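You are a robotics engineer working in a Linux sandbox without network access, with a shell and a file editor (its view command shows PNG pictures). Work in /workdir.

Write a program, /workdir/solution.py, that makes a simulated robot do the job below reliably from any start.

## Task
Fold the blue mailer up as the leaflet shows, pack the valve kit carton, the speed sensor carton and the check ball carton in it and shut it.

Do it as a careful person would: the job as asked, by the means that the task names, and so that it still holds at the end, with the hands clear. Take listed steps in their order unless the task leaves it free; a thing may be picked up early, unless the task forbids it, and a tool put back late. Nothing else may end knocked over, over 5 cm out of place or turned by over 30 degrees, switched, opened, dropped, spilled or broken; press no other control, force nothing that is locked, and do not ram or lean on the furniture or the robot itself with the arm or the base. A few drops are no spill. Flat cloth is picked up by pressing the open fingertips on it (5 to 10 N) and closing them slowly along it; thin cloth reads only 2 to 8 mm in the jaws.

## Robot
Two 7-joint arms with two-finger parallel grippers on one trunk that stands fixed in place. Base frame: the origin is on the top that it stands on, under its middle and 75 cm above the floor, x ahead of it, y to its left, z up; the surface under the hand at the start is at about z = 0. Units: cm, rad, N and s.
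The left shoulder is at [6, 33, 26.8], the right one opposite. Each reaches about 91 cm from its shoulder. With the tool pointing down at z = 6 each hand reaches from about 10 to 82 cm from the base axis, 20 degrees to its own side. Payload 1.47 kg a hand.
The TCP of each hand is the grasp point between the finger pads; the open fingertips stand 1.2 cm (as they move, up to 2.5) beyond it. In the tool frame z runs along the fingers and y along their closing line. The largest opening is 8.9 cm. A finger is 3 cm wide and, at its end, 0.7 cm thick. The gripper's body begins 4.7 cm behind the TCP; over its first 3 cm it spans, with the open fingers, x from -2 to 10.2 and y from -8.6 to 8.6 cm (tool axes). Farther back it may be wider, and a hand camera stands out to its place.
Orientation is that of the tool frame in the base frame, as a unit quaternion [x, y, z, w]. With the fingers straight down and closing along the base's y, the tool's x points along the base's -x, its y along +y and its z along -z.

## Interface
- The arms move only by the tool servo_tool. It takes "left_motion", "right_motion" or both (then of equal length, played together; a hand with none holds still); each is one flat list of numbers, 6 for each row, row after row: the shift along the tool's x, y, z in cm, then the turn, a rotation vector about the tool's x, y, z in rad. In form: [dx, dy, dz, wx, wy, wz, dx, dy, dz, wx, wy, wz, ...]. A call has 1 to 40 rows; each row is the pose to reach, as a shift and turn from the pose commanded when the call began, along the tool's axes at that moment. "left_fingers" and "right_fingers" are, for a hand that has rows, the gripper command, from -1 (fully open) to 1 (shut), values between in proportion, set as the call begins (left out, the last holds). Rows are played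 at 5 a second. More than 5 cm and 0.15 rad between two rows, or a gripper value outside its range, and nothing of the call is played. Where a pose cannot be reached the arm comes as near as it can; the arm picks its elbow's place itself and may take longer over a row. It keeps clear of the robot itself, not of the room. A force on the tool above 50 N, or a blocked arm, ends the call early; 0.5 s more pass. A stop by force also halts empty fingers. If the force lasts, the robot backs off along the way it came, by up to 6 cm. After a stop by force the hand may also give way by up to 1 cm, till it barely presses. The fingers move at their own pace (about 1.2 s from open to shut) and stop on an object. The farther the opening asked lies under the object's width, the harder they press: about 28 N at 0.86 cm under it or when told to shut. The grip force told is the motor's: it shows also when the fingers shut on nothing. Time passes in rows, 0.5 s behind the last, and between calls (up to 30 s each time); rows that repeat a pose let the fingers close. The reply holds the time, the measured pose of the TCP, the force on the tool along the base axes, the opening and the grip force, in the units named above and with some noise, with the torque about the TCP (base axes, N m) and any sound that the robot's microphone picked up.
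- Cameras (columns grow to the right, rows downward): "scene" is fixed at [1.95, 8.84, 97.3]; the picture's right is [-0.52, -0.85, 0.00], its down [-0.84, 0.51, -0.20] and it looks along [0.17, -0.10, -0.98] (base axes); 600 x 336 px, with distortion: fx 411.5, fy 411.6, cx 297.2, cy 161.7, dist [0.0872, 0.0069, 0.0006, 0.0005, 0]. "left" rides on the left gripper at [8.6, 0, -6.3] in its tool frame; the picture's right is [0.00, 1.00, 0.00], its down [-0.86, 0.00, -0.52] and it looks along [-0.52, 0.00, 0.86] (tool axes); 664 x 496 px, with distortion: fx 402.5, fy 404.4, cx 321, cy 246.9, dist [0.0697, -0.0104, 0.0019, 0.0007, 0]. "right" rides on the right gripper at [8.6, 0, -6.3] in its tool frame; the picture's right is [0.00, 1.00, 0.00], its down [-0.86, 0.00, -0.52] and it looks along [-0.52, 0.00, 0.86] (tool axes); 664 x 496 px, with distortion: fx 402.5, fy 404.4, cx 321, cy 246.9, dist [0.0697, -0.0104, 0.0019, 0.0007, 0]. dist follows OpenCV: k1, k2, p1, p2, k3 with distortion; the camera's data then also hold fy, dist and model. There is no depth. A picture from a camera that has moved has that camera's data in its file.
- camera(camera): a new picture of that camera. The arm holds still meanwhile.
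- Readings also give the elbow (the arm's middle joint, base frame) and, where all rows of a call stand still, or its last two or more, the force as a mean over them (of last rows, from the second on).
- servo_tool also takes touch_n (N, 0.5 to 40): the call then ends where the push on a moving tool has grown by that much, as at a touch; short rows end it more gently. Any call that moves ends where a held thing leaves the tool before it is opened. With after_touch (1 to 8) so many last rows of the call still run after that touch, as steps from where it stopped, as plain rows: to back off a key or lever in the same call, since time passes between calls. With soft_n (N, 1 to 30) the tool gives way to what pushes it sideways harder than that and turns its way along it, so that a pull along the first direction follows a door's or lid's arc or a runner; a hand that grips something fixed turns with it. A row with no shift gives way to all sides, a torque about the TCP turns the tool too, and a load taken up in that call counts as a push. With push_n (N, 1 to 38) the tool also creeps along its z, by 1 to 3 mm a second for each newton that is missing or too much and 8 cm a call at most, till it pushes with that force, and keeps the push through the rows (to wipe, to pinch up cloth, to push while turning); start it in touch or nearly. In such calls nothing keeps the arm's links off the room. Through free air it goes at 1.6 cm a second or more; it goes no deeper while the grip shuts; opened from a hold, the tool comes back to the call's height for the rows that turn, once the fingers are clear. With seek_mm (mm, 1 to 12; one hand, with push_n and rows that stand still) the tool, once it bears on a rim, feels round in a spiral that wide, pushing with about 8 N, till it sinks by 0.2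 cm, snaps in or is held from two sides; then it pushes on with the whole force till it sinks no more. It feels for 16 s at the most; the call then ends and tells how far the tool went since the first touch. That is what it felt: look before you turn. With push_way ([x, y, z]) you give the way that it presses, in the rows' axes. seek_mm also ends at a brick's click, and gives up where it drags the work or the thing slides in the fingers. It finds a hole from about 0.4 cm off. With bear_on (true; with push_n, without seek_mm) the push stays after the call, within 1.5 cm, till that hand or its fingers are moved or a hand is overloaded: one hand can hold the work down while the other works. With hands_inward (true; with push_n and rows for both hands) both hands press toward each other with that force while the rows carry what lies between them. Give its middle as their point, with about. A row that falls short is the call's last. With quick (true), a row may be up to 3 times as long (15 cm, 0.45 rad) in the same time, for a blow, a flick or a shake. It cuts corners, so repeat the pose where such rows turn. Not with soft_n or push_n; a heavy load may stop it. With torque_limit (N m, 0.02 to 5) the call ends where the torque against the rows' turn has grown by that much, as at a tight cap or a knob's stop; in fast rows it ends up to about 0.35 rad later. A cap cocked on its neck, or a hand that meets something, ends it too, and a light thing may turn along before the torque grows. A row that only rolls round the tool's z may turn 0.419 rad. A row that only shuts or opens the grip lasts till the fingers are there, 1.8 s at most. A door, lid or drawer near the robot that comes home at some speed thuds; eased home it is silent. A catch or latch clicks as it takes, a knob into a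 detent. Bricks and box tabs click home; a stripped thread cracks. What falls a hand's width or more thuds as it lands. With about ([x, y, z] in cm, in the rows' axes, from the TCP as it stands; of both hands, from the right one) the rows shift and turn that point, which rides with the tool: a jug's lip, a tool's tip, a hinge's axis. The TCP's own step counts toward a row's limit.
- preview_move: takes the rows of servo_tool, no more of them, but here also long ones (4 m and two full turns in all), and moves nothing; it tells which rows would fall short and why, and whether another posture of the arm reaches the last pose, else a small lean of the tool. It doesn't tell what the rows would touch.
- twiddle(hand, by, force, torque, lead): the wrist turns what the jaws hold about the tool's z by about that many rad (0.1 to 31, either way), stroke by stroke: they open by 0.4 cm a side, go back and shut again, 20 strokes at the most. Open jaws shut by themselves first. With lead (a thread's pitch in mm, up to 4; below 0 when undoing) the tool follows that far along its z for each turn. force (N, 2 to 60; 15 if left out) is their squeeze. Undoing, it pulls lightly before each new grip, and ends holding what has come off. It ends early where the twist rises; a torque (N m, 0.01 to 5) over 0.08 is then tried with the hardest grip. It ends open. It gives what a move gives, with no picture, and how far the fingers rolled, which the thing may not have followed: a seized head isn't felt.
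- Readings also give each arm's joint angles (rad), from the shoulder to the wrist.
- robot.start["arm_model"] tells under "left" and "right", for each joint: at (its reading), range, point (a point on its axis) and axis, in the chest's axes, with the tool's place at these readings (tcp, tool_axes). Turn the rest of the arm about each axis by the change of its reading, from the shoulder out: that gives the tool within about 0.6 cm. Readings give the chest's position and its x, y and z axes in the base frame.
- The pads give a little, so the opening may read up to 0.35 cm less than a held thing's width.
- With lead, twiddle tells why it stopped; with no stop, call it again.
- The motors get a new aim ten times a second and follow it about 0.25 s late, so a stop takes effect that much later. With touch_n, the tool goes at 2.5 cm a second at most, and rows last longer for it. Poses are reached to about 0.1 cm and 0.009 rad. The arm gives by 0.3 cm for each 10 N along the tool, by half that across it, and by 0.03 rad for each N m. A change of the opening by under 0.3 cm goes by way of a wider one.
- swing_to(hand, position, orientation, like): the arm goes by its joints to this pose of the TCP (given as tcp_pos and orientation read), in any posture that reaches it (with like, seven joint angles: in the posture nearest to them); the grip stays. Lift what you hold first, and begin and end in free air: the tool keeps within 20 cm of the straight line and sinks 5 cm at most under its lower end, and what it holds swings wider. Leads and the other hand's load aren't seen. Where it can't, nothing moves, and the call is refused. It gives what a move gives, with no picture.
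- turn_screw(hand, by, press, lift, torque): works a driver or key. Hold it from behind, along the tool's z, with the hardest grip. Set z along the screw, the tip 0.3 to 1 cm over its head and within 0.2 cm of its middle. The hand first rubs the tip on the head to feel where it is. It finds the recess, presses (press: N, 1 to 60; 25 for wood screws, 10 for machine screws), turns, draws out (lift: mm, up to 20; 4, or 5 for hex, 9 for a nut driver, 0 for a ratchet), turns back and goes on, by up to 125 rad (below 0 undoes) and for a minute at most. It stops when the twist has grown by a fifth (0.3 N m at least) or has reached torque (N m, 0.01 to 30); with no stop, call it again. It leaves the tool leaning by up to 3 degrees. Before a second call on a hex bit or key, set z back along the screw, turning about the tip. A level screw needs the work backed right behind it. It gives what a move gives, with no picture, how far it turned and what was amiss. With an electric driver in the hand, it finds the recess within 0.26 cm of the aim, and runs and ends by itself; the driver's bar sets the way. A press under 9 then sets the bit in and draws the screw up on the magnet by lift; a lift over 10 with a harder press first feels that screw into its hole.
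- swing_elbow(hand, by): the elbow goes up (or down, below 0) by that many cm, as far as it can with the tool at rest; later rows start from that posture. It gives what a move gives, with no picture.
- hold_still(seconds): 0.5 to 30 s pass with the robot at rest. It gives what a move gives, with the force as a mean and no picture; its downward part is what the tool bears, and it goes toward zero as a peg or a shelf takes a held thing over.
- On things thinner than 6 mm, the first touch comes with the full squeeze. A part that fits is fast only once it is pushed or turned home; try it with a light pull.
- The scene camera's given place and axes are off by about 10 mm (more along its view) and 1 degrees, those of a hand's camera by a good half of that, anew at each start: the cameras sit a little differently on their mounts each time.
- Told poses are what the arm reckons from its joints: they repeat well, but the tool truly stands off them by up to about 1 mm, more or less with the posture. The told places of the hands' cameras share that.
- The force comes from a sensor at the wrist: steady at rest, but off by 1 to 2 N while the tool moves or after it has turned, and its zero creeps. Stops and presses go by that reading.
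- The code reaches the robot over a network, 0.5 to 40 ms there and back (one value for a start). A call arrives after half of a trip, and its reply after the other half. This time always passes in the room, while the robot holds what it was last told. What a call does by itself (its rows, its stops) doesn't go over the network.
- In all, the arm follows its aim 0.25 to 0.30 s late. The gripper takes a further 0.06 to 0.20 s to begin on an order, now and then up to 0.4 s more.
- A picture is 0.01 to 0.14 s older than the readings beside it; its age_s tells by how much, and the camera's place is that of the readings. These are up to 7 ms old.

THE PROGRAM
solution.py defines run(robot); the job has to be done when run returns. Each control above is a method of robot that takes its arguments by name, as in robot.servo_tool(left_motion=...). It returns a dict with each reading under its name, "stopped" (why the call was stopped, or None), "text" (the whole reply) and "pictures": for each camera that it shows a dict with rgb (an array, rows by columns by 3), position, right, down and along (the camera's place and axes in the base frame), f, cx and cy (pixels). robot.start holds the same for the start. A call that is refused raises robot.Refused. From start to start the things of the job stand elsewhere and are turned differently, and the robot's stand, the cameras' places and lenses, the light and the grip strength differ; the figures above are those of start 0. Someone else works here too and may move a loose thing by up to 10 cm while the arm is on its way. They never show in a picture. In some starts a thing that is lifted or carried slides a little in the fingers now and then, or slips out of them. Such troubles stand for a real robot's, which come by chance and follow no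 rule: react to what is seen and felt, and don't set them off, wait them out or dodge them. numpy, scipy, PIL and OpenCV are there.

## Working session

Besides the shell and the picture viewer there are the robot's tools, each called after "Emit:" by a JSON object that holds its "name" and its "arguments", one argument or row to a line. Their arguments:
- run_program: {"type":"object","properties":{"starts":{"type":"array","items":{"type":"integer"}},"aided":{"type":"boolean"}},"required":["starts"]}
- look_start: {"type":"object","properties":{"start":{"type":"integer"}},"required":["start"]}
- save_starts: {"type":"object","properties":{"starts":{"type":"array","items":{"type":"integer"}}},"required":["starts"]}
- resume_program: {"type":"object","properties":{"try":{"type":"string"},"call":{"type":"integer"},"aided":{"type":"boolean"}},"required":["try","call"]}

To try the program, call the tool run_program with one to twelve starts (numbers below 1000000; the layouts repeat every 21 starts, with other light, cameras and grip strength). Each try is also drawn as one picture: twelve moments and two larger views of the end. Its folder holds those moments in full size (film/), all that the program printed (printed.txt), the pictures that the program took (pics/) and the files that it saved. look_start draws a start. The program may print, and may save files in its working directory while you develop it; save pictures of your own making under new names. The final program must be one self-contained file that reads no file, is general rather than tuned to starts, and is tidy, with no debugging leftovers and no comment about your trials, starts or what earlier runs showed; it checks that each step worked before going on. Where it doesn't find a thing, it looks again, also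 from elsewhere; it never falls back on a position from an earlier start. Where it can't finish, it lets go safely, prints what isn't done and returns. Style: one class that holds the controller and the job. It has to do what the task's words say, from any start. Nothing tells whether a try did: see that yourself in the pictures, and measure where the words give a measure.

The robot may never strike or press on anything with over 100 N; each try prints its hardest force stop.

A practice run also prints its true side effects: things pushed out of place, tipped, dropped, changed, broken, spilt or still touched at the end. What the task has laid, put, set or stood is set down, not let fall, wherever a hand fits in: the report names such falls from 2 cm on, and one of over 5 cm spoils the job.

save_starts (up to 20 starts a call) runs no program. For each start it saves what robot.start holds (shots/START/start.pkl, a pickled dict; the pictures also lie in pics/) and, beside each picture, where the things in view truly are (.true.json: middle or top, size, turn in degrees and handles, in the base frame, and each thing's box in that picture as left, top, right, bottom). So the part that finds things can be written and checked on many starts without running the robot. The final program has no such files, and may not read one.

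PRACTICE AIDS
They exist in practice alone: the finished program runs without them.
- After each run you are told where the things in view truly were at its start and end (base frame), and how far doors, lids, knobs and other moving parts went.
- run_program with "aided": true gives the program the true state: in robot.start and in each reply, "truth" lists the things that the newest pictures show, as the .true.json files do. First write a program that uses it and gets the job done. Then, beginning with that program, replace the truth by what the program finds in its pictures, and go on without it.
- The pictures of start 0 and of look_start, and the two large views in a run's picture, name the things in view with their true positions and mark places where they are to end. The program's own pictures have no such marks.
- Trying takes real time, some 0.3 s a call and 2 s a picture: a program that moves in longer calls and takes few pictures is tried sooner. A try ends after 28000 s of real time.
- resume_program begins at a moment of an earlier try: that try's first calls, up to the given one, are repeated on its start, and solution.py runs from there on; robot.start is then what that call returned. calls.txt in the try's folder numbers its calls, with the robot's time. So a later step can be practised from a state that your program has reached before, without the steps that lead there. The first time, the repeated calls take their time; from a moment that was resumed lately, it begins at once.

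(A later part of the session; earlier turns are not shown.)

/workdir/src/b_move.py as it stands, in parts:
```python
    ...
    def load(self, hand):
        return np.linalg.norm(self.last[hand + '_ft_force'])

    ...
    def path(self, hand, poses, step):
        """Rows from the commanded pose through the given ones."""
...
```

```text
truly, at the end (base frame, cm): blue mailer left wall top middle [25.0, 9.6, 6.5], turned to 81.2 degrees (shut 90.0, open 0.0); blue mailer left lid wing middle [25.1, 8.6, 3.9], turned to 94.0 degrees (shut 90.0, open 0.0); blue mailer lid middle [24.8, 0.6, 6.2], turned to 91.3 degrees (shut 90.0, open 0.0); blue mailer left inner wall middle [25.0, 9.2, 3.5], turned to 98.0 degrees (shut 90.0, open 0.0); blue mailer left outer wall middle [25.0, 9.9, 3.3], turned to 89.6 degrees (shut 90.0, open 0.0); blue mailer right wall top middle [24.6, -8.4, 6.5], turned to 83.1 degrees (shut 90.0, open 0.0); blue mailer front wall middle [19.3, 0.7, 3.3], turned to 89.1 degrees (shut 90.0, open 0.0); blue mailer tuck flap middle [19.6, 0.7, 3.2], turned to 88.3 degrees (shut 90.0, open 0.0); blue mailer right outer wall middle [24.6, -8.8, 3.3], turned to 89.6 degrees (shut 90.0, open 0.0); blue mailer right lid wing middle [24.7, -7.3, 3.9], turned to 96.9 degrees (shut 90.0, open 0.0); blue mailer right inner wall middle [24.6, -8.1, 3.4], turned to 96.2 degrees (shut 90.0, open 0.0); blue mailer back wall middle [30.1, 0.5, 3.3], turned to 91.2 degrees (shut 90.0, open 0.0); blue mailer right front ear middle [21.6, -8.4, 3.2], turned to 89.5 degrees (shut 90.0, open 0.0); leaflet middle [51.3, 18.5, 13.3], turned -92.0 degrees
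truly, parts that move: blue mailer tuck flap turns from 90 (shut) to 0 (open) degrees: 0 at the start, 0 to 112.5 on the way, 88.3 at the end; blue mailer lid turns from 90 (shut) to 0 (open) degrees: 0 at the start, -0.8 to 91.3 on the way, 91.3 at the end; blue mailer left lid wing turns from 90 (shut) to 0 (open) degrees: 0 at the start, 0 to 172 on the way, 94 at the end; blue mailer right lid wing turns from 90 (shut) to 0 (open) degrees: 0 at the start, 0 to 172 on the way, 96.9 at the end; blue mailer back wall turns from 90 (shut) to 0 (open) degrees: -0 at the start, -0 to 148.9 on the way, 91.2 at the end; blue mailer left back ear turns from 90 (shut) to 0 (open) degrees: -0 at the start, -31.9 to 146.4 on the way, 89.5 at the end; blue mailer right back ear turns from 90 (shut) to 0 (open) degrees: -0 at the start, -31.9 to 146.5 on the way, 89.5 at the end; blue mailer left inner wall turns from 90 (shut) to 0 (open) degrees: -0 at the start, -0 to 109 on the way, 98 at the end

start 145: the program ran to its end; ended at 790 s after 371 calls; force stops 0; side effects: none; picture: runs/098_start145/film.png
truly, at the start (base frame, cm): blue mailer middle [6.1, 17.2, 0.2], turned -89.0 degrees; valve kit carton middle [27.5, 46.5, 0.9], turned -143.0 degrees; check ball carton middle [16.0, -4.0, 0.8], turned 106.0 degrees; leaflet middle [51.0, 22.2, 13.3], turned -85.0 degrees; blue mailer tuck flap middle [31.0, 17.8, 0.2], turned to 0.0 degrees (shut 90.0, open 0.0); blue mailer right lid wing middle [23.3, 7.1, 0.2], turned to 0.0 degrees (shut 90.0, open 0.0); blue mailer lid middle [23.0, 17.6, 0.2], turned to 0.0 degrees (shut 90.0, open 0.0); blue mailer left lid wing middle [22.8, 28.1, 0.2], turned to 0.0 degrees (shut 90.0, open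 0.0); blue mailer right back ear middle [14.7, 6.0, 0.2], turned to -0.0 degrees (shut 90.0, open 0.0); blue mailer back wall middle [14.6, 17.4, 0.2], turned to -0.0 degrees (shut 90.0, open 0.0); blue mailer left back ear middle [14.2, 28.8, 0.2], turned to -0.0 degrees (shut 90.0, open 0.0)
truly, at the end (base frame, cm): blue mailer left wall top middle [24.8, 9.3, 6.5], turned to 82.3 degrees (shut 90.0, open 0.0); blue mailer left lid wing middle [24.9, 8.3, 3.9], turned to 94.1 degrees (shut 90.0, open 0.0); blue mailer lid middle [24.7, 0.3, 6.2], turned to 91.3 degrees (shut 90.0, open 0.0); blue mailer left inner wall middle [24.8, 9.0, 3.4], turned to 97.0 degrees (shut 90.0, open 0.0); blue mailer left front ear middle [21.8, 9.4, 3.2], turned to 89.5 degrees (shut 90.0, open 0.0); blue mailer left outer wall middle [24.8, 9.7, 3.3], turned to 89.6 degrees (shut 90.0, open 0.0); blue mailer right wall top middle [24.6, -8.7, 6.5], turned to 82.1 degrees (shut 90.0, open 0.0); blue mailer front wall middle [19.3, 0.4, 3.3], turned to 89.1 degrees (shut 90.0, open 0.0); blue mailer tuck flap middle [19.6, 0.4, 3.2], turned to 88.3 degrees (shut 90.0, open 0.0); blue mailer right outer wall middle [24.6, -9.0, 3.3], turned to 89.6 degrees (shut 90.0, open 0.0); blue mailer right lid wing middle [24.7, -7.6, 3.9], turned to 97.8 degrees (shut 90.0, open 0.0); blue mailer right inner wall middle [24.6, -8.3, 3.5], turned to 97.2 degrees (shut 90.0, open 0.0); blue mailer back wall middle [30.0, 0.2, 3.3], turned to 91.2 degrees (shut 90.0, open 0.0); blue mailer right front ear middle [21.5, -8.7, 3.2], turned to 89.5 degrees (shut 90.0, open 0.0); leaflet middle [51.0, 22.2, 13.3], turned -85.0 degrees
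truly, parts that move: blue mailer tuck flap turns from 90 (shut) to 0 (open) degrees: 0 at the start, 0 to 111.6 on the way, 88.3 at the end; blue mailer right lid wing turns from 90 (shut) to 0 (open) degrees: 0 at the start, 0 to 172 on the way, 97.8 at the end; blue mailer lid turns from 90 (shut) to 0 (open) degrees: 0 at the start, -0.6 to 91.3 on the way, 91.3 at the end; blue mailer left lid wing turns from 90 (shut) to 0 (open) degrees: 0 at the start, 0 to 172 on the way, 94.1 at the end; blue mailer right back ear turns from 90 (shut) to 0 (open) degrees: -0 at the start, -30.7 to 147.1 on the way, 89.5 at the end; blue mailer back wall turns from 90 (shut) to 0 (open) degrees: -0 at the start, -0 to 148.6 on the way, 91.2 at the end; blue mailer left back ear turns from 90 (shut) to 0 (open) degrees: -0 at the start, -30.7 to 144.9 on the way, 89.5 at the end; blue mailer left outer wall turns from 90 (shut) to 0 (open) degrees: 0 at the start, 0 to 90.4 on the way, 89.6 at the end

start 146: the program ran to its end; ended at 784 s after 372 calls; force stops 0; side effects: none; picture: runs/098_start146/film.png
truly, at the start (base frame, cm): blue mailer middle [8.0, 16.7, 0.2], turned -98.0 degrees; valve kit carton middle [24.2, 47.5, 0.9], turned -54.0 degrees; speed sensor carton middle [34.9, -1.3, 0.9], turned 91.0 degrees; check ball carton middle [31.2, -11.4, 0.8], turned 122.0 degrees; leaflet middle [50.6, 16.9, 13.3], turned -83.0 degrees; blue mailer tuck flap middle [32.7, 13.4, 0.2], turned to 0.0 degrees (shut 90.0, open 0.0); blue mailer right lid wing middle [23.4, 4.0, 0.2], turned to 0.0 degrees (shut 90.0, open 0.0); blue mailer lid middle [24.8, 14.4, 0.2], turned to 0.0 degrees (shut 90.0, open 0.0); blue mailer left lid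 wing middle [26.2, 24.9, 0.2], turned to 0.0 degrees (shut 90.0, open 0.0); blue mailer right back ear middle [14.8, 4.3, 0.2], turned to -0.0 degrees (shut 90.0, open 0.0)
truly, at the end (base frame, cm): blue mailer middle [24.9, 0.4, 0.2], turned -91.0 degrees; blue mailer left wall top middle [25.1, 9.4, 6.5], turned to 81.3 degrees (shut 90.0, open 0.0); blue mailer left lid wing middle [25.2, 8.4, 3.9], turned to 94.4 degrees (shut 90.0, open 0.0); blue mailer lid middle [25.0, 0.4, 6.2], turned to 91.3 degrees (shut 90.0, open 0.0); blue mailer left inner wall middle [25.1, 9.0, 3.5], turned to 98.0 degrees (shut 90.0, open 0.0); blue mailer left front ear middle [22.0, 9.5, 3.2], turned to 89.5 degrees (shut 90.0, open 0.0); blue mailer left outer wall middle [25.1, 9.7, 3.3], turned to 89.6 degrees (shut 90.0, open 0.0); blue mailer right wall top middle [24.8, -8.6, 6.5], turned to 82.2 degrees (shut 90.0, open 0.0); blue mailer front wall middle [19.5, 0.5, 3.3], turned to 89.1 degrees (shut 90.0, open 0.0); blue mailer tuck flap middle [19.8, 0.5, 3.2], turned to 88.3 degrees (shut 90.0, open 0.0); blue mailer right outer wall middle [24.8, -9.0, 3.3], turned to 89.6 degrees (shut 90.0, open 0.0); blue mailer right lid wing middle [24.9, -7.5, 3.9], turned to 96.7 degrees (shut 90.0, open 0.0); blue mailer back wall middle [30.3, 0.3, 3.3], turned to 91.2 degrees (shut 90.0, open 0.0); blue mailer right inner wall middle [24.8, -8.2, 3.4], turned to 97.0 degrees (shut 90.0, open 0.0); blue mailer right front ear middle [21.7, -8.6, 3.2], turned to 89.5 degrees (shut 90.0, open 0.0); leaflet middle [50.6, 16.9, 13.3], turned -83.0 degrees
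truly, parts that move: blue mailer tuck flap turns from 90 (shut) to 0 (open) degrees: 0 at the start, 0 to 114.8 on the way, 88.3 at the end; blue mailer right lid wing turns from 90 (shut) to 0 (open) degrees: 0 at the start, 0 to 172 on the way, 96.7 at the end; blue mailer lid turns from 90 (shut) to 0 (open) degrees: 0 at the start, -0.7 to 91.3 on the way, 91.3 at the end; blue mailer left lid wing turns from 90 (shut) to 0 (open) degrees: 0 at the start, 0 to 172 on the way, 94.4 at the end; blue mailer right back ear turns from 90 (shut) to 0 (open) degrees: -0 at the start, -28.2 to 149.1 on the way, 89.5 at the end; blue mailer left inner wall turns from 90 (shut) to 0 (open) degrees: -0 at the start, -0 to 110 on the way, 98 at the end; blue mailer left back ear turns from 90 (shut) to 0 (open) degrees: -0 at the start, -28.2 to 147.3 on the way, 89.5 at the end; blue mailer back wall turns from 90 (shut) to 0 (open) degrees: -0 at the start, -0.1 to 148 on the way, 91.2 at the end
```

```bash
cd /workdir && mkdir -p bak/098 && cp src/*.py solution.py bak/098/ && for s in $(seq 135 146); do echo "## $s: $(cat runs/098_start$s/printed.txt | cut -c1-260 | head -8)"; done; ls runs/098_start135 runs/098_start135/film; ls runs/098_start135/pics | tail -12; tail -40 runs/098_start135/calls.txt | cut -c1-200
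```

```text
## 135: 
## 136: 
## 137: 
## 138: 
## 139: 
## 140: 
## 141: 
## 142: 
## 143: 
## 144: 
## 145: 
## 146: 
runs/098_start135:
calls.txt
film
film.png
pics
printed.txt
solution.py

runs/098_start135/film:
00_0s.png
01_35s.png
02_60s.png
03_105s.png
04_134s.png
05_191s.png
06_247s.png
07_351s.png
08_434s.png
09_616s.png
10_722s.png
11_812s.png
380_right.json
380_right.png
387_left.json
387_left.png
401_left.json
401_left.png
408_right.json
408_right.png
423_right.json
423_right.png
441_left.json
441_left.png
355 746.5 s servo_tool
356 747.3 s servo_tool
357 749.0 s servo_tool
358 749.9 s servo_tool
359 749.9 s camera
360 752.0 s servo_tool
361 755.0 s servo_tool
362 757.5 s servo_tool
363 760.1 s servo_tool
364 761.2 s servo_tool
365 763.0 s servo_tool
366 764.5 s servo_tool
367 767.7 s servo_tool
368 768.8 s servo_tool
369 770.6 s servo_tool
370 772.7 s servo_tool
371 776.5 s servo_tool
372 777.2 s servo_tool
373 777.2 s camera
374 778.8 s servo_tool
375 781.0 s servo_tool
376 783.4 s servo_tool
377 785.6 s servo_tool
378 787.7 s servo_tool
379 788.9 s servo_tool
380 789.8 s servo_tool
381 791.8 s servo_tool
382 793.1 s servo_tool
383 794.2 s servo_tool
384 796.4 s servo_tool
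385 798.8 s servo_tool
386 800.9 s servo_tool
387 802.0 s servo_tool
388 803.9 s servo_tool
389 805.3 s servo_tool
390 805.3 s camera
391 807.7 s servo_tool
392 809.5 s servo_tool
393 811.0 s servo_tool
394 812.3 s servo_tool
```

View /workdir/runs/098_start135/film.png

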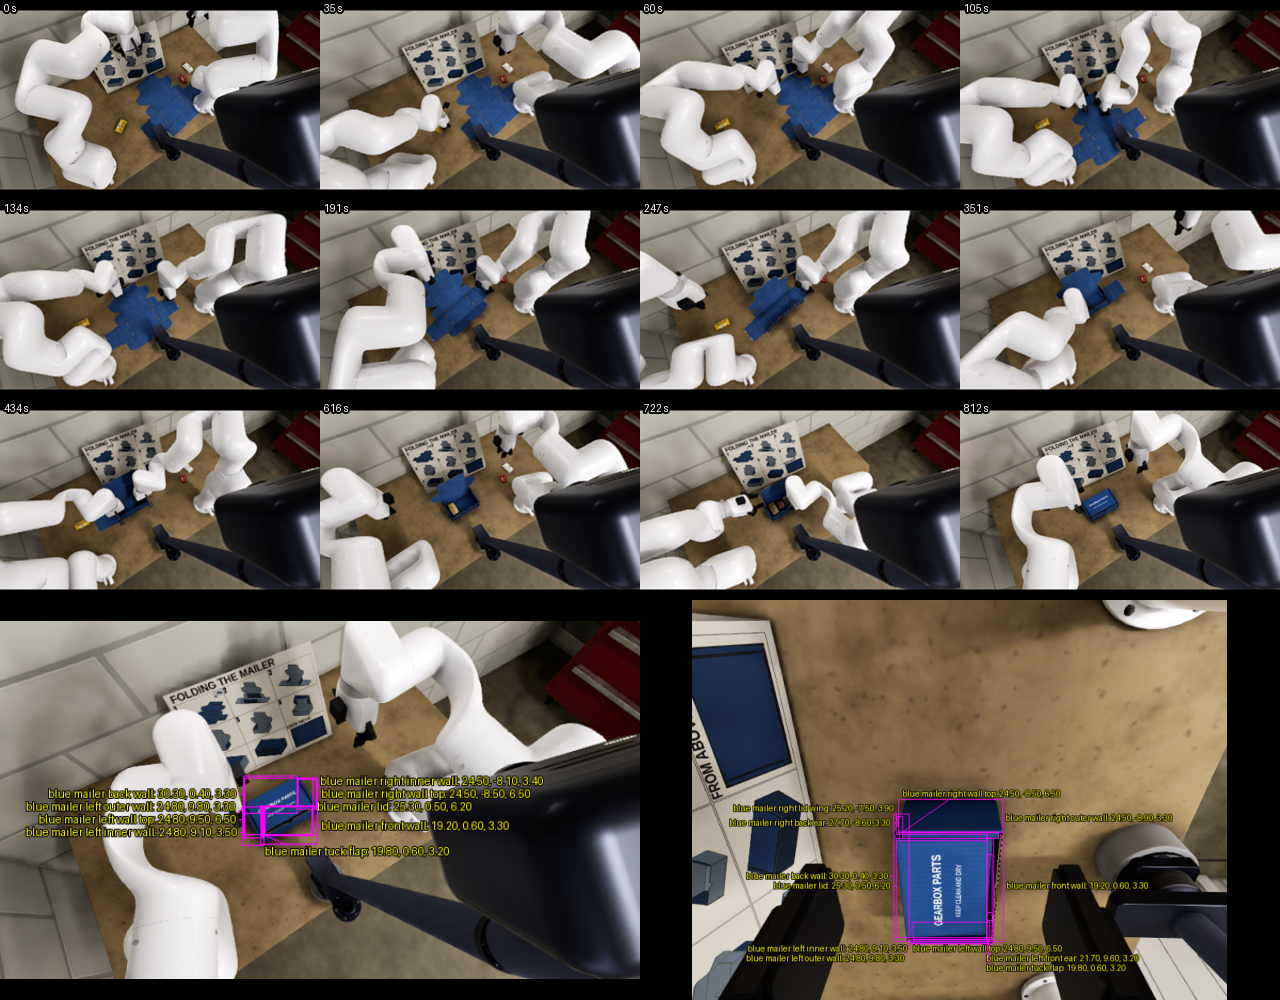

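```bash
cd /workdir && ls dev; cat > dev/sheet.py <<'EOF'
"""sheet.py RUN: for each start, the first hand picture after packing (tray from above) and the last picture"""
import sys, glob, json, os, numpy as np
from PIL import Image, ImageDraw
run = sys.argv[1]; tiles = []
for d in sorted(glob.glob(f'/workdir/runs/{run}_start*'), key=lambda p: int(p.split('start')[-1])):
    pics = sorted(p for p in glob.glob(d + '/pics/*.png') if 'scene' not in p)
    def cam(p): return json.load(open(p[:-4] + '.json'))
    over = [p for p in pics if abs(cam(p)['position'][1]) < 4 and abs(cam(p)['right'][1]) > .9 and cam(p)['position'][2] < 25]
    row = []
    for p in (over[-1] if over else pics[-2], pics[-1]):
        im = Image.open(p).convert('RGB').resize((250, 187)); ImageDraw.Draw(im).text((3, 3), d.split('start')[-1] + ' ' + os.path.basename(p), fill=(255, 255, 0)); row.append(np.array(im))
    tiles.append(np.hstack(row))
while len(tiles) % 3: tiles.append(np.zeros_like(tiles[0]))
Image.fromarray(np.vstack([np.hstack(tiles[k:k + 3]) for k in range(0, len(tiles), 3)])).save('/workdir/tmp/sheet.png')
EOF
python3 dev/sheet.py 098; ls runs/098_start135/pics | wc -l; ls runs/098_start135/pics/*.png | xargs -n1 basename | tr '\n' ' '
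```

```text
L
b
c
e.py
full.py
g
inj.py
inj2.py
kin.py
l
lib0.py
m.py
off.py
rect.py
s
top.py
tr.py
tr2.py
wrap.py
x
x.py
xb
xh.py
110
000_left.png 000_right.png 000_scene.png 008_left.png 009_right.png 012_left.png 013_right.png 018_left.png 030_left.png 032_left.png 033_right.png 049_left.png 050_right.png 053_left.png 054_right.png 056_left.png 057_right.png 061_left.png 083_right.png 093_right.png 103_right.png 105_right.png 115_right.png 123_left.png 134_left.png 148_left.png 154_right.png 160_left.png 166_left.png 172_left.png 177_left.png 184_right.png 189_right.png 195_right.png 206_right.png 215_left.png 218_right.png 224_left.png 225_right.png 288_left.png 312_right.png 318_left.png 330_left.png 336_left.png 342_right.png 354_right.png 360_right.png 363_right.png 375_right.png 380_right.png 387_left.png 401_left.png 408_right.png 423_right.png 441_left.png 
```

View /workdir/tmp/sheet.png

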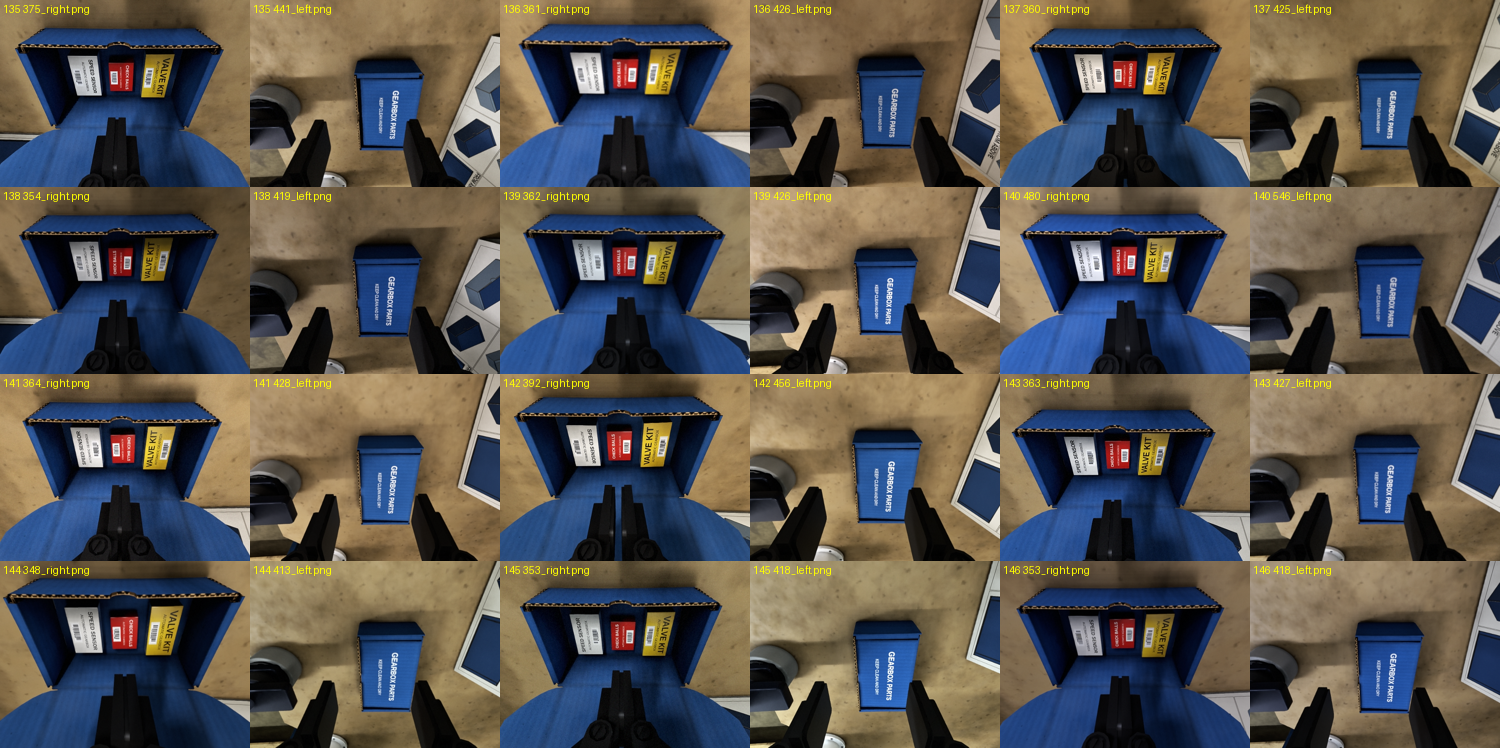

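```bash
cd /workdir; cat > dev/pics.py <<'EOF'
"""pics.py RUN START from to [cols]: contact sheet of the program's pictures"""
import sys, glob, os, numpy as np
from PIL import Image, ImageDraw
run, s, a, b = sys.argv[1], sys.argv[2], int(sys.argv[3]), int(sys.argv[4]); cols = int(sys.argv[5]) if len(sys.argv) > 5 else 6
w = 1500 // cols; h = w * 3 // 4; tiles = []
for p in sorted(glob.glob(f'/workdir/runs/{run}_start{s}/pics/*.png')):
    if a <= int(os.path.basename(p).split('_')[0]) <= b:
        im = Image.open(p).convert('RGB').resize((w, h)); ImageDraw.Draw(im).text((3, 3), os.path.basename(p)[:-4], fill=(255, 255, 0)); tiles.append(np.array(im))
while len(tiles) % cols: tiles.append(np.zeros_like(tiles[0]))
Image.fromarray(np.vstack([np.hstack(tiles[k:k + cols]) for k in range(0, len(tiles), cols)])).save('/workdir/tmp/sheet.png')
EOF
ls runs/098_start140/pics/*.png | xargs -n1 basename | sed 's/.png//' | tr '\n' ' '; echo; ls runs/098_start141/pics/*.png | xargs -n1 basename | sed 's/.png//' | tr '\n' ' '; python3 dev/pics.py 098 140 1 170 7
```

```text
000_left 000_right 000_scene 008_left 009_right 012_left 013_right 018_right 030_right 033_right 045_right 048_left 049_right 064_left 065_right 067_left 068_right 071_left 072_right 076_left 097_right 107_right 120_right 122_right 132_right 140_left 151_left 159_left 165_right 171_left 177_left 183_left 188_left 195_right 200_right 206_right 217_right 226_left 229_right 235_left 236_right 264_left 288_right 294_left 296_left 306_left 308_left 318_left 322_left 331_left 335_left 344_left 349_left 360_left 371_left 376_left 385_left 387_left 398_left 403_left 414_left 425_left 431_left 437_right 448_right 454_right 458_right 467_right 469_right 480_right 486_right 493_left 507_left 515_right 529_right 546_left 
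000_left 000_right 000_scene 008_left 009_right 012_left 013_right 018_right 030_right 033_right 046_right 049_left 050_right 066_left 067_right 069_left 070_right 073_left 074_right 077_left 098_right 108_right 118_right 120_right 129_right 137_left 148_left 162_left 168_right 174_left 180_left 185_left 191_left 197_right 203_right 209_right 220_right 229_left 232_right 237_left 238_right 268_left 290_right 297_left 306_left 308_left 320_left 327_left 332_right 344_right 350_right 353_right 364_right 369_right 376_left 390_left 397_right 412_right 428_left 
```

View /workdir/tmp/sheet.png

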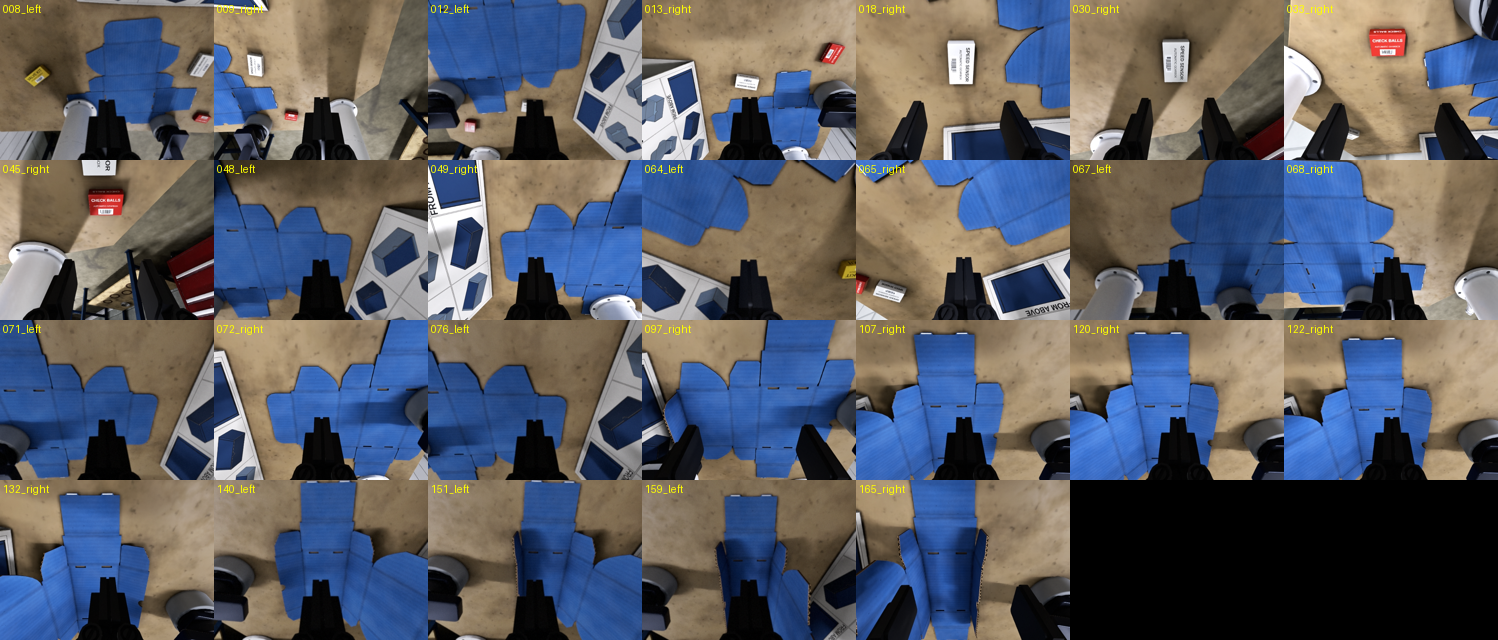

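```bash
cd /workdir && python3 dev/pics.py 098 140 288 460 6
```

```text
(no output)
```

View /workdir/tmp/sheet.png

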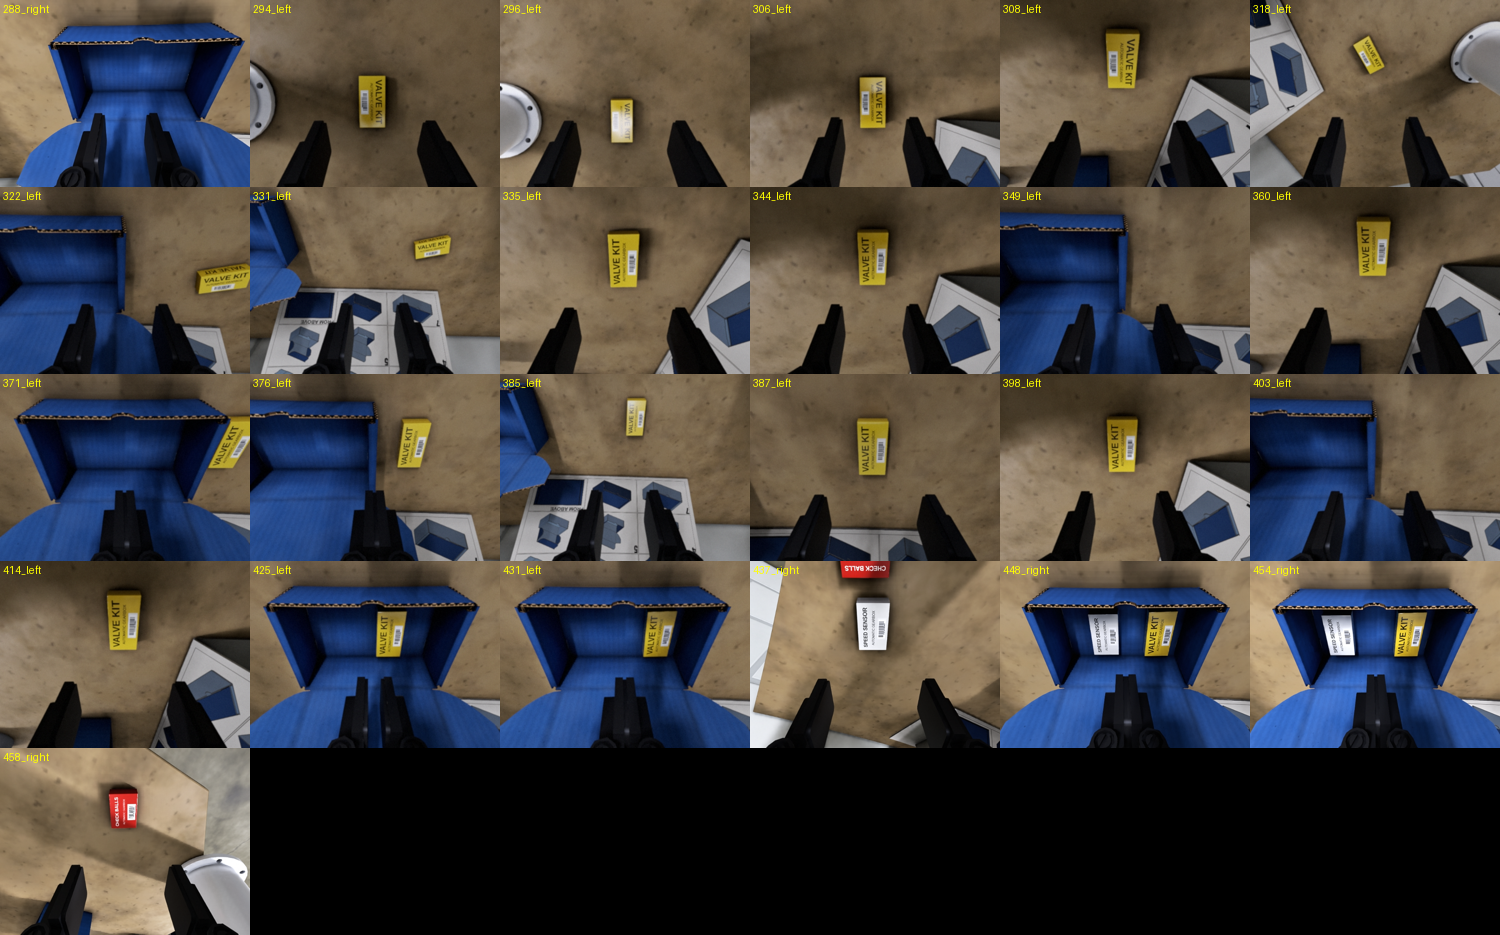

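```bash
cd /workdir && for d in runs/{074,083,087,095,097}_start*; do l=$(grep '^\* ' $d/log.txt | tail -1); if grep -q '^===== 14' $d/log.txt; then echo "$(basename $d) $(echo "$l" | grep -o 'back [0-9/?]*\|lid [0-9/?]*\|flap [0-9/?]*\|[LR]strip [0-9/?]*' | tr '\n' ' ') tucks $(awk '$1=="====="{on=($2==14)} on' $d/log.txt | grep -c '^\* ')"; fi; done; cat dev/xh.py; cat dev/xb
```

```text
074_start64 back 91? lid 92/91 flap 89 Lstrip 82/81? Rstrip 82/80  tucks 1
074_start65 back 92? lid 93/91 flap 89 Lstrip 82/81? Rstrip 82/81  tucks 1
074_start66 back 92? lid 92/91 flap 89 Lstrip 82/81? Rstrip 82/80  tucks 1
074_start67 back 91? lid 92/91 flap 89 Lstrip 82/81? Rstrip 82/81  tucks 1
074_start68 back 92? lid 92/91 flap 89 Lstrip 82/81? Rstrip 82/82  tucks 1
074_start69 back 92? lid 94/91 flap 89 Lstrip 82/81? Rstrip 82/80  tucks 1
074_start70 back 92? lid 91/91 flap 89 Lstrip 82/81? Rstrip 82/81  tucks 1
074_start71 back 91? lid 88/80 flap 100/98 Lstrip 82/81? Rstrip 82/78  tucks 1
074_start73 back 92? lid 93/91 flap 89 Lstrip 82/81? Rstrip 82/80  tucks 1
074_start74 back 90? lid 78/77 flap 100/100 Lstrip 82/81? Rstrip 82/80  tucks 1
083_start75 back 92? lid 93/91 flap 89 Lstrip 82/81? Rstrip 82/81  tucks 2
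083_start76 back 92? lid 93/91 flap 93 Lstrip 82/81? Rstrip 82/81  tucks 2
083_start77 back 92? lid 93/91 flap 89 Lstrip 82/82? Rstrip 82/82  tucks 1
083_start78 back 92? lid 93/91 flap 89 Lstrip 82/81? Rstrip 82/81  tucks 1
083_start79 back 92? lid 92/91 flap 89 Lstrip 82/81? Rstrip 82/82  tucks 1
083_start80 back 91? lid 90/91 flap 93 Lstrip 82/81? Rstrip 82/81  tucks 1
083_start81 back 91? lid 92/91 flap 89 Lstrip 82/81? Rstrip 82/81  tucks 1
083_start82 back 91? lid 92/91 flap 89 Lstrip 82/83? Rstrip 82/81  tucks 1
083_start83 back 91? lid 92/91 flap 89 Lstrip 82/82? Rstrip 82/82  tucks 1
083_start84 back 92? lid 92/91 flap 89 Lstrip 82/82? Rstrip 82/81  tucks 1
083_start85 back 92? lid 83/91 flap 102 Lstrip 82/81? Rstrip 82/81  tucks 1
083_start86 back 90? lid 93/92 flap 89 Lstrip 82/82? Rstrip 82/82  tucks 1
087_start87 back 92? lid 94/91 flap 89 Lstrip 82/81? Rstrip 82/81  tucks 1
087_start88 back 92? lid 92/91 flap 89 Lstrip 82/82? Rstrip 82/82  tucks 1
087_start89 back 91? lid 92/91 flap 89 Lstrip 82/81? Rstrip 82/81  tucks 1
087_start90 back 92? lid 92/91 flap 89 Lstrip 82/82? Rstrip 82/82  tucks 1
087_start91 back 92? lid 91/91 flap 89 Lstrip 82/81? Rstrip 82/81  tucks 1
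087_start92 back 92? lid 92/91 flap 89 Lstrip 82/81? Rstrip 82/81  tucks 1
087_start94 back 91? lid 92/91 flap 89 Lstrip 82/82? Rstrip 82/81  tucks 1
087_start95 back 91? lid 92/91 flap 89 Lstrip 82/81? Rstrip 82/81  tucks 1
087_start96 back 91? lid 92/91 flap 89 Lstrip 82/82? Rstrip 82/80  tucks 1
087_start97 back 91? lid 92/91 flap 89 Lstrip 82/81? Rstrip 82/81  tucks 1
087_start98 back 92? lid 91/91 flap 89 Lstrip 82/81? Rstrip 82/81  tucks 1
095_start111 back 91? lid 83/91 flap 99 Lstrip 82/81? Rstrip 82/82  tucks 1
095_start112 back 92? lid 93/91 flap 89 Lstrip 82/81? Rstrip 82/82  tucks 2
095_start114 back 92? lid 93/91 flap 89 Lstrip 82/81? Rstrip 82/82  tucks 1
095_start115 back 92? lid 92/91 flap 89 Lstrip 82/81? Rstrip 82/81  tucks 1
095_start116 back 92? lid 93/91 flap 89 Lstrip 82/82? Rstrip 82/81  tucks 1
095_start117 back 92? lid 93/91 flap 89 Lstrip 82/81? Rstrip 82/80  tucks 1
095_start118 back 92? lid 92/91 flap 89 Lstrip 82/81? Rstrip 82/82  tucks 1
095_start119 back 92? lid 93/91 flap 89 Lstrip 82/81? Rstrip 82/81  tucks 1
095_start120 back 91? lid 92/91 flap 89 Lstrip 82/81? Rstrip 82/82  tucks 1
095_start121 back 91? lid 93/91 flap 89 Lstrip 82/81? Rstrip 82/82  tucks 1
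095_start122 back 91? lid 83/91 flap 99 Lstrip 82/81? Rstrip 82/82  tucks 1
097_start123 back 91? lid 83/91 flap 99 Lstrip 82/81? Rstrip 82/81  tucks 1
097_start124 back 92? lid 92/91 flap 89 Lstrip 82/81? Rstrip 82/84  tucks 1
097_start125 back 91? lid 92/91 flap 89 Lstrip 82/81? Rstrip 82/82  tucks 1
097_start127 back 91? lid 92/91 flap 89 Lstrip 82/81? Rstrip 82/82  tucks 1
097_start132 back 92? lid 91/91 flap 89 Lstrip 82/81? Rstrip 82/81  tucks 1
097_start134 back 92? lid 93/91 flap 89 Lstrip 82/81? Rstrip 82/82  tucks 1
def resume(robot, f):
    j = Dev(robot); d = pickle.load(open('/workdir/runs/' + f, 'rb')); d.pop('n'); d.pop('aim')
    for k, v in d.items(): setattr(j, k, v)
    return j
def truth(j, cam='right'):
    j.robot.camera(camera=cam)
    T = j.robot.T; m = T['blue mailer']; R = turn(0, 0, m['yaw'] + 90)[:2, :2]
    log('  T', m['centre'], m['yaw'], *[(n[:5], np.round((vec(*T[n]['centre'][:2]) - m['centre'][:2]) @ R, 1), T[n]['yaw']) for n in CARTONS if n in T])
#!/bin/bash
cd /workdir; cat dev/xh.py dev/x.py > tmp/xx.py; dev/b dev tmp/xx.py
```

```bash
cd /workdir && paste <(grep camera runs/098_start135/calls.txt | cut -d' ' -f1) <(ls runs/098_start135/pics/*.png | xargs -n1 basename | grep -v '^000') | sed -n 30,40p; sed -n 188,200p runs/098_start135/calls.txt; cat dev/x.py | head -30; cat dev/off.py; python3 dev/pics.py 098 135 206 290 3
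```

```text
155	189_right.png
160	195_right.png
170	206_right.png
178	215_left.png
181	218_right.png
186	224_left.png
187	225_right.png
246	288_left.png
268	312_right.png
274	318_left.png
285	330_left.png
188 402.8 s servo_tool
189 404.8 s servo_tool
190 406.1 s servo_tool
191 407.0 s servo_tool
192 408.1 s servo_tool
193 410.1 s servo_tool
194 411.3 s servo_tool
195 413.1 s servo_tool
196 415.4 s servo_tool
197 416.8 s servo_tool
198 418.3 s servo_tool
199 419.1 s servo_tool
200 421.0 s servo_tool
def run(robot):
    j = resume(robot, '095_start113/step11.pkl'); j.peek=()
    j.cartons['speed sensor'].update(place=vec(34.5,-33.5), yaw=90)
    log('start', j.pose('right')[0], j.pose('left')[0], j.cartons, j.packed)
    j.first, j.stop = 11, 13
    for n, f in j.steps(): log('RESULT', j.attempt(n, f))
    truth(j)
import sys, json, pickle, numpy as np
from PIL import Image
sys.path.insert(0,'/workdir/tmp')
import os
src=''.join(open('/workdir/src/'+f).read() for f in sorted(os.listdir('/workdir/src')) if f.endswith('.py'))
exec(compile(src,'sol','exec'))
class Fake:
    def __init__(s): s.start={h+k:v for h in SIDE for k,v in (('_tcp_pos',[0,0,0]),('_orientation',[0,1,0,0]))}
    def camera(s,camera): return {'pictures':{camera:s.next}}
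def load(j,run,name):
    d=json.load(open(f'/workdir/runs/{run}/pics/{name}.json'))
    d={k:(np.array(v) if isinstance(v,list) and k!='dist' else v) for k,v in d.items()}
    d['rgb']=np.array(Image.open(f'/workdir/runs/{run}/pics/{name}.png').convert('RGB'))
    if 'f' not in d: d['f']=d['fx']
    j.robot.next=d
    return j.picture(name.split('_')[1])
def show(j): print({k:round(float(v),1) for k,v in j.state.items() if v and 'camera' not in k})
```

View /workdir/tmp/sheet.png

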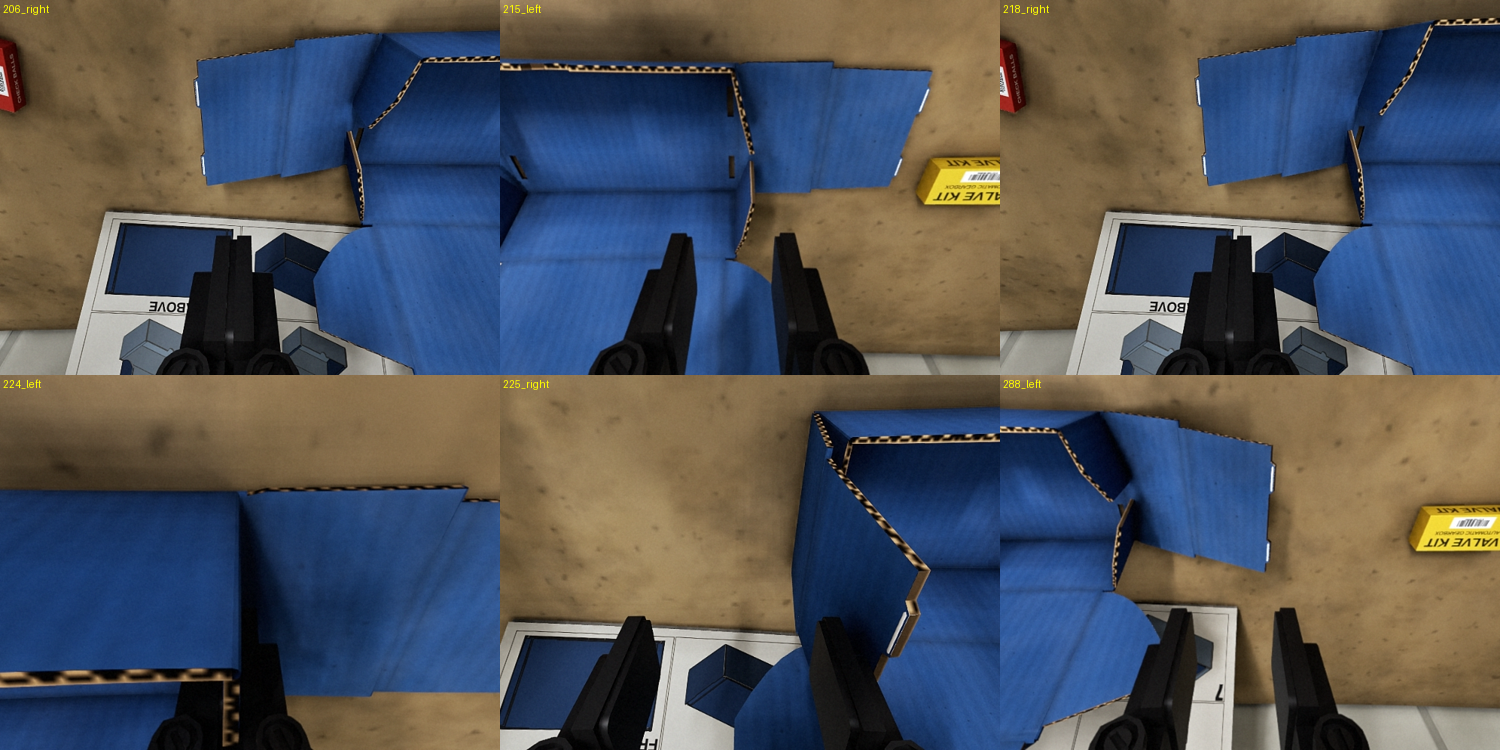

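```bash
cd /workdir && for d in runs/{083,087,095,097}_start*; do echo -n "$(basename $d | sed 's/_start/:/') "; for k in 8 9; do awk -v k=$k '$1=="====="{on=($2==k)} on' $d/log.txt | grep 'tuck_side' | awk '/TOUCH/{t++} /click/{c=c t","} END{printf "%d[%s] ", t, c}'; done; echo -n "| "; done; echo; dev/c 095 111 8 170 | tail -24; for s in $(seq 135 146); do paste <(grep camera runs/098_start$s/calls.txt | cut -d' ' -f1) | awk -v s=$s '{d=$1-p; if (d>=19 && $1>170 && $1<330) o=o" "d; p=$1} END{print s":"o}'; done | tr '\n' ';'
```

```text
083:75 1[1,] 1[1,] | 083:76 1[1,] 1[1,] | 083:77 1[1,] 1[1,] | 083:78 1[1,] 1[1,] | 083:79 1[1,] 1[1,] | 083:80 1[1,] 1[1,] | 083:81 1[1,] 1[1,] | 083:82 1[1,] 1[1,] | 083:83 1[1,] 1[1,] | 083:84 1[1,] 1[1,] | 083:85 1[1,] 1[1,] | 083:86 1[1,] 1[1,] | 087:87 1[1,] 1[1,] | 087:88 1[1,] 1[1,] | 087:89 1[1,] 1[1,] | 087:90 1[1,] 1[1,] | 087:91 1[1,] 1[1,] | 087:92 1[1,] 1[1,] | 087:93 1[1,] 1[1,] | 087:94 1[1,] 1[1,] | 087:95 1[1,] 1[1,] | 087:96 1[1,] 1[1,] | 087:97 1[1,] 1[1,] | 087:98 1[1,] 1[1,] | 095:111 1[1,] 1[1,] | 095:112 1[1,] 1[1,] | 095:113 1[1,] 1[1,] | 095:114 1[1,] 1[1,] | 095:115 1[1,] 1[1,] | 095:116 1[1,] 1[1,] | 095:117 1[1,] 1[1,] | 095:118 1[1,] 1[1,] | 095:119 1[1,] 1[1,] | 095:120 1[1,] 1[1,] | 095:121 1[1,] 1[1,] | 095:122 1[1,] 1[1,] | 097:123 1[1,] 1[1,] | 097:124 1[1,] 1[1,] | 097:125 1[1,] 1[1,] | 097:126 0[] 0[] | 097:127 1[1,] 1[1,] | 097:128 0[] 0[] | 097:129 1[1,] 0[] | 097:130 0[] 0[] | 097:131 0[] 0[] | 097:132 1[1,] 1[1,] | 097:133 0[] 0[] | 097:134 1[1,] 1[1,] | 
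 197 grip l [0.03 8.99 2.05] F [0 1 0] g 0.33 
 ~ ([28.9, 4.7, 0.2], -91.0) front 76, Lwing 0, back 73, lid 1, Rwing 0
* 199 locate OK [91 4] [28.92 4.71 -0.48] err [0.02 -0.06] front 76/76?, back 74/73?, lid -3/1?, flap 5?, Lfe 79/89?, Lbe 77/88?, Rfe 79, Rbe 74, Router 20
 200 plough_side r [-0.09 -26.54 3.17] F [0 0 0] g 5.77 
 201 plough_side r [-0.08 -12.95 11.72] F [0 -1 0] g 5.77 
 202 lift l [0.09 9.12 1.42] F [-3 3 11] g 0.33 ERR 0.5/0 
 ~ ([29.0, 4.9, 0.2], -90.0) Rwing 0, front 82, back 79, Lwing 0
 204 lift l [0.06 9.15 0.94] F [-3 2 9] g 0.33 ERR 0.4/0 
 ~ ([29.0, 4.9, 0.2], -90.0) Rwing 0, front 88, back 85, Lwing 0
* 207 locate OK [116 15] [29.09 4.95 -0.1] err [0.12 0.05] front 88/88, back 86/85?, lid -3?, flap 5?, Lfe 88/91?, Lbe 88/91?, Rfe 80, Rbe 74?, Router 88/87, Rstrip 5/6?,
 208 tuck_side r [-0.04 -7.73 7.18] F [0 -1 2] g 5.77 
 209 tuck_side r [-0.08 -7.12 4.52] F [0 0 2] g 5.81 
 210 tuck_side r [-0.05 -7.26 4.53] F [0 -3 3] g 4.48 
 211 grip r [-0.05 -7.26 4.53] F [0 -2 3] g 4.48 
 212 tuck_side r [-0.03 -7.36 2.77] F [0 0 -1] g 4.37 STOP6 LEFT
 213 tuck_side r [0.03 -8.94 1.26] F [-1 2 0] g 4.33 
 214 tuck_side r [0.08 -9.06 1.37] F [0 -2 5] g 0.93 
 215 grip r [0.07 -9.06 1.37] F [0 -2 6] g 0.93 
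 216 grip r [0.12 -9.02 1.39] F [0 0 0] g 3.03 
 217 tuck_side r [0.09 -8.99 8.03] F [0 0 0] g 3.03 
 218 grip r [0.06 -9.03 8.04] F [0 0 0] g 0.0 
 219 trace r [0 -8.93 7.42] F [0 0 0] g 0.0 
 220 lift r [0.02 -8.74 6.89] F [-1 0 2] g 0.0 STOP8 TOUCH heard: click, click
 221 lift r [0.02 -8.92 8.29] F [0 0 0] g 0.0 
135: 59 22;136: 26 22;137: 27 22;138: 27 21;139: 27 23;140: 26 22;141: 27 21;142: 26 21;143: 27 22;144: 27 22;145: 27 22;146: 27 22;
```

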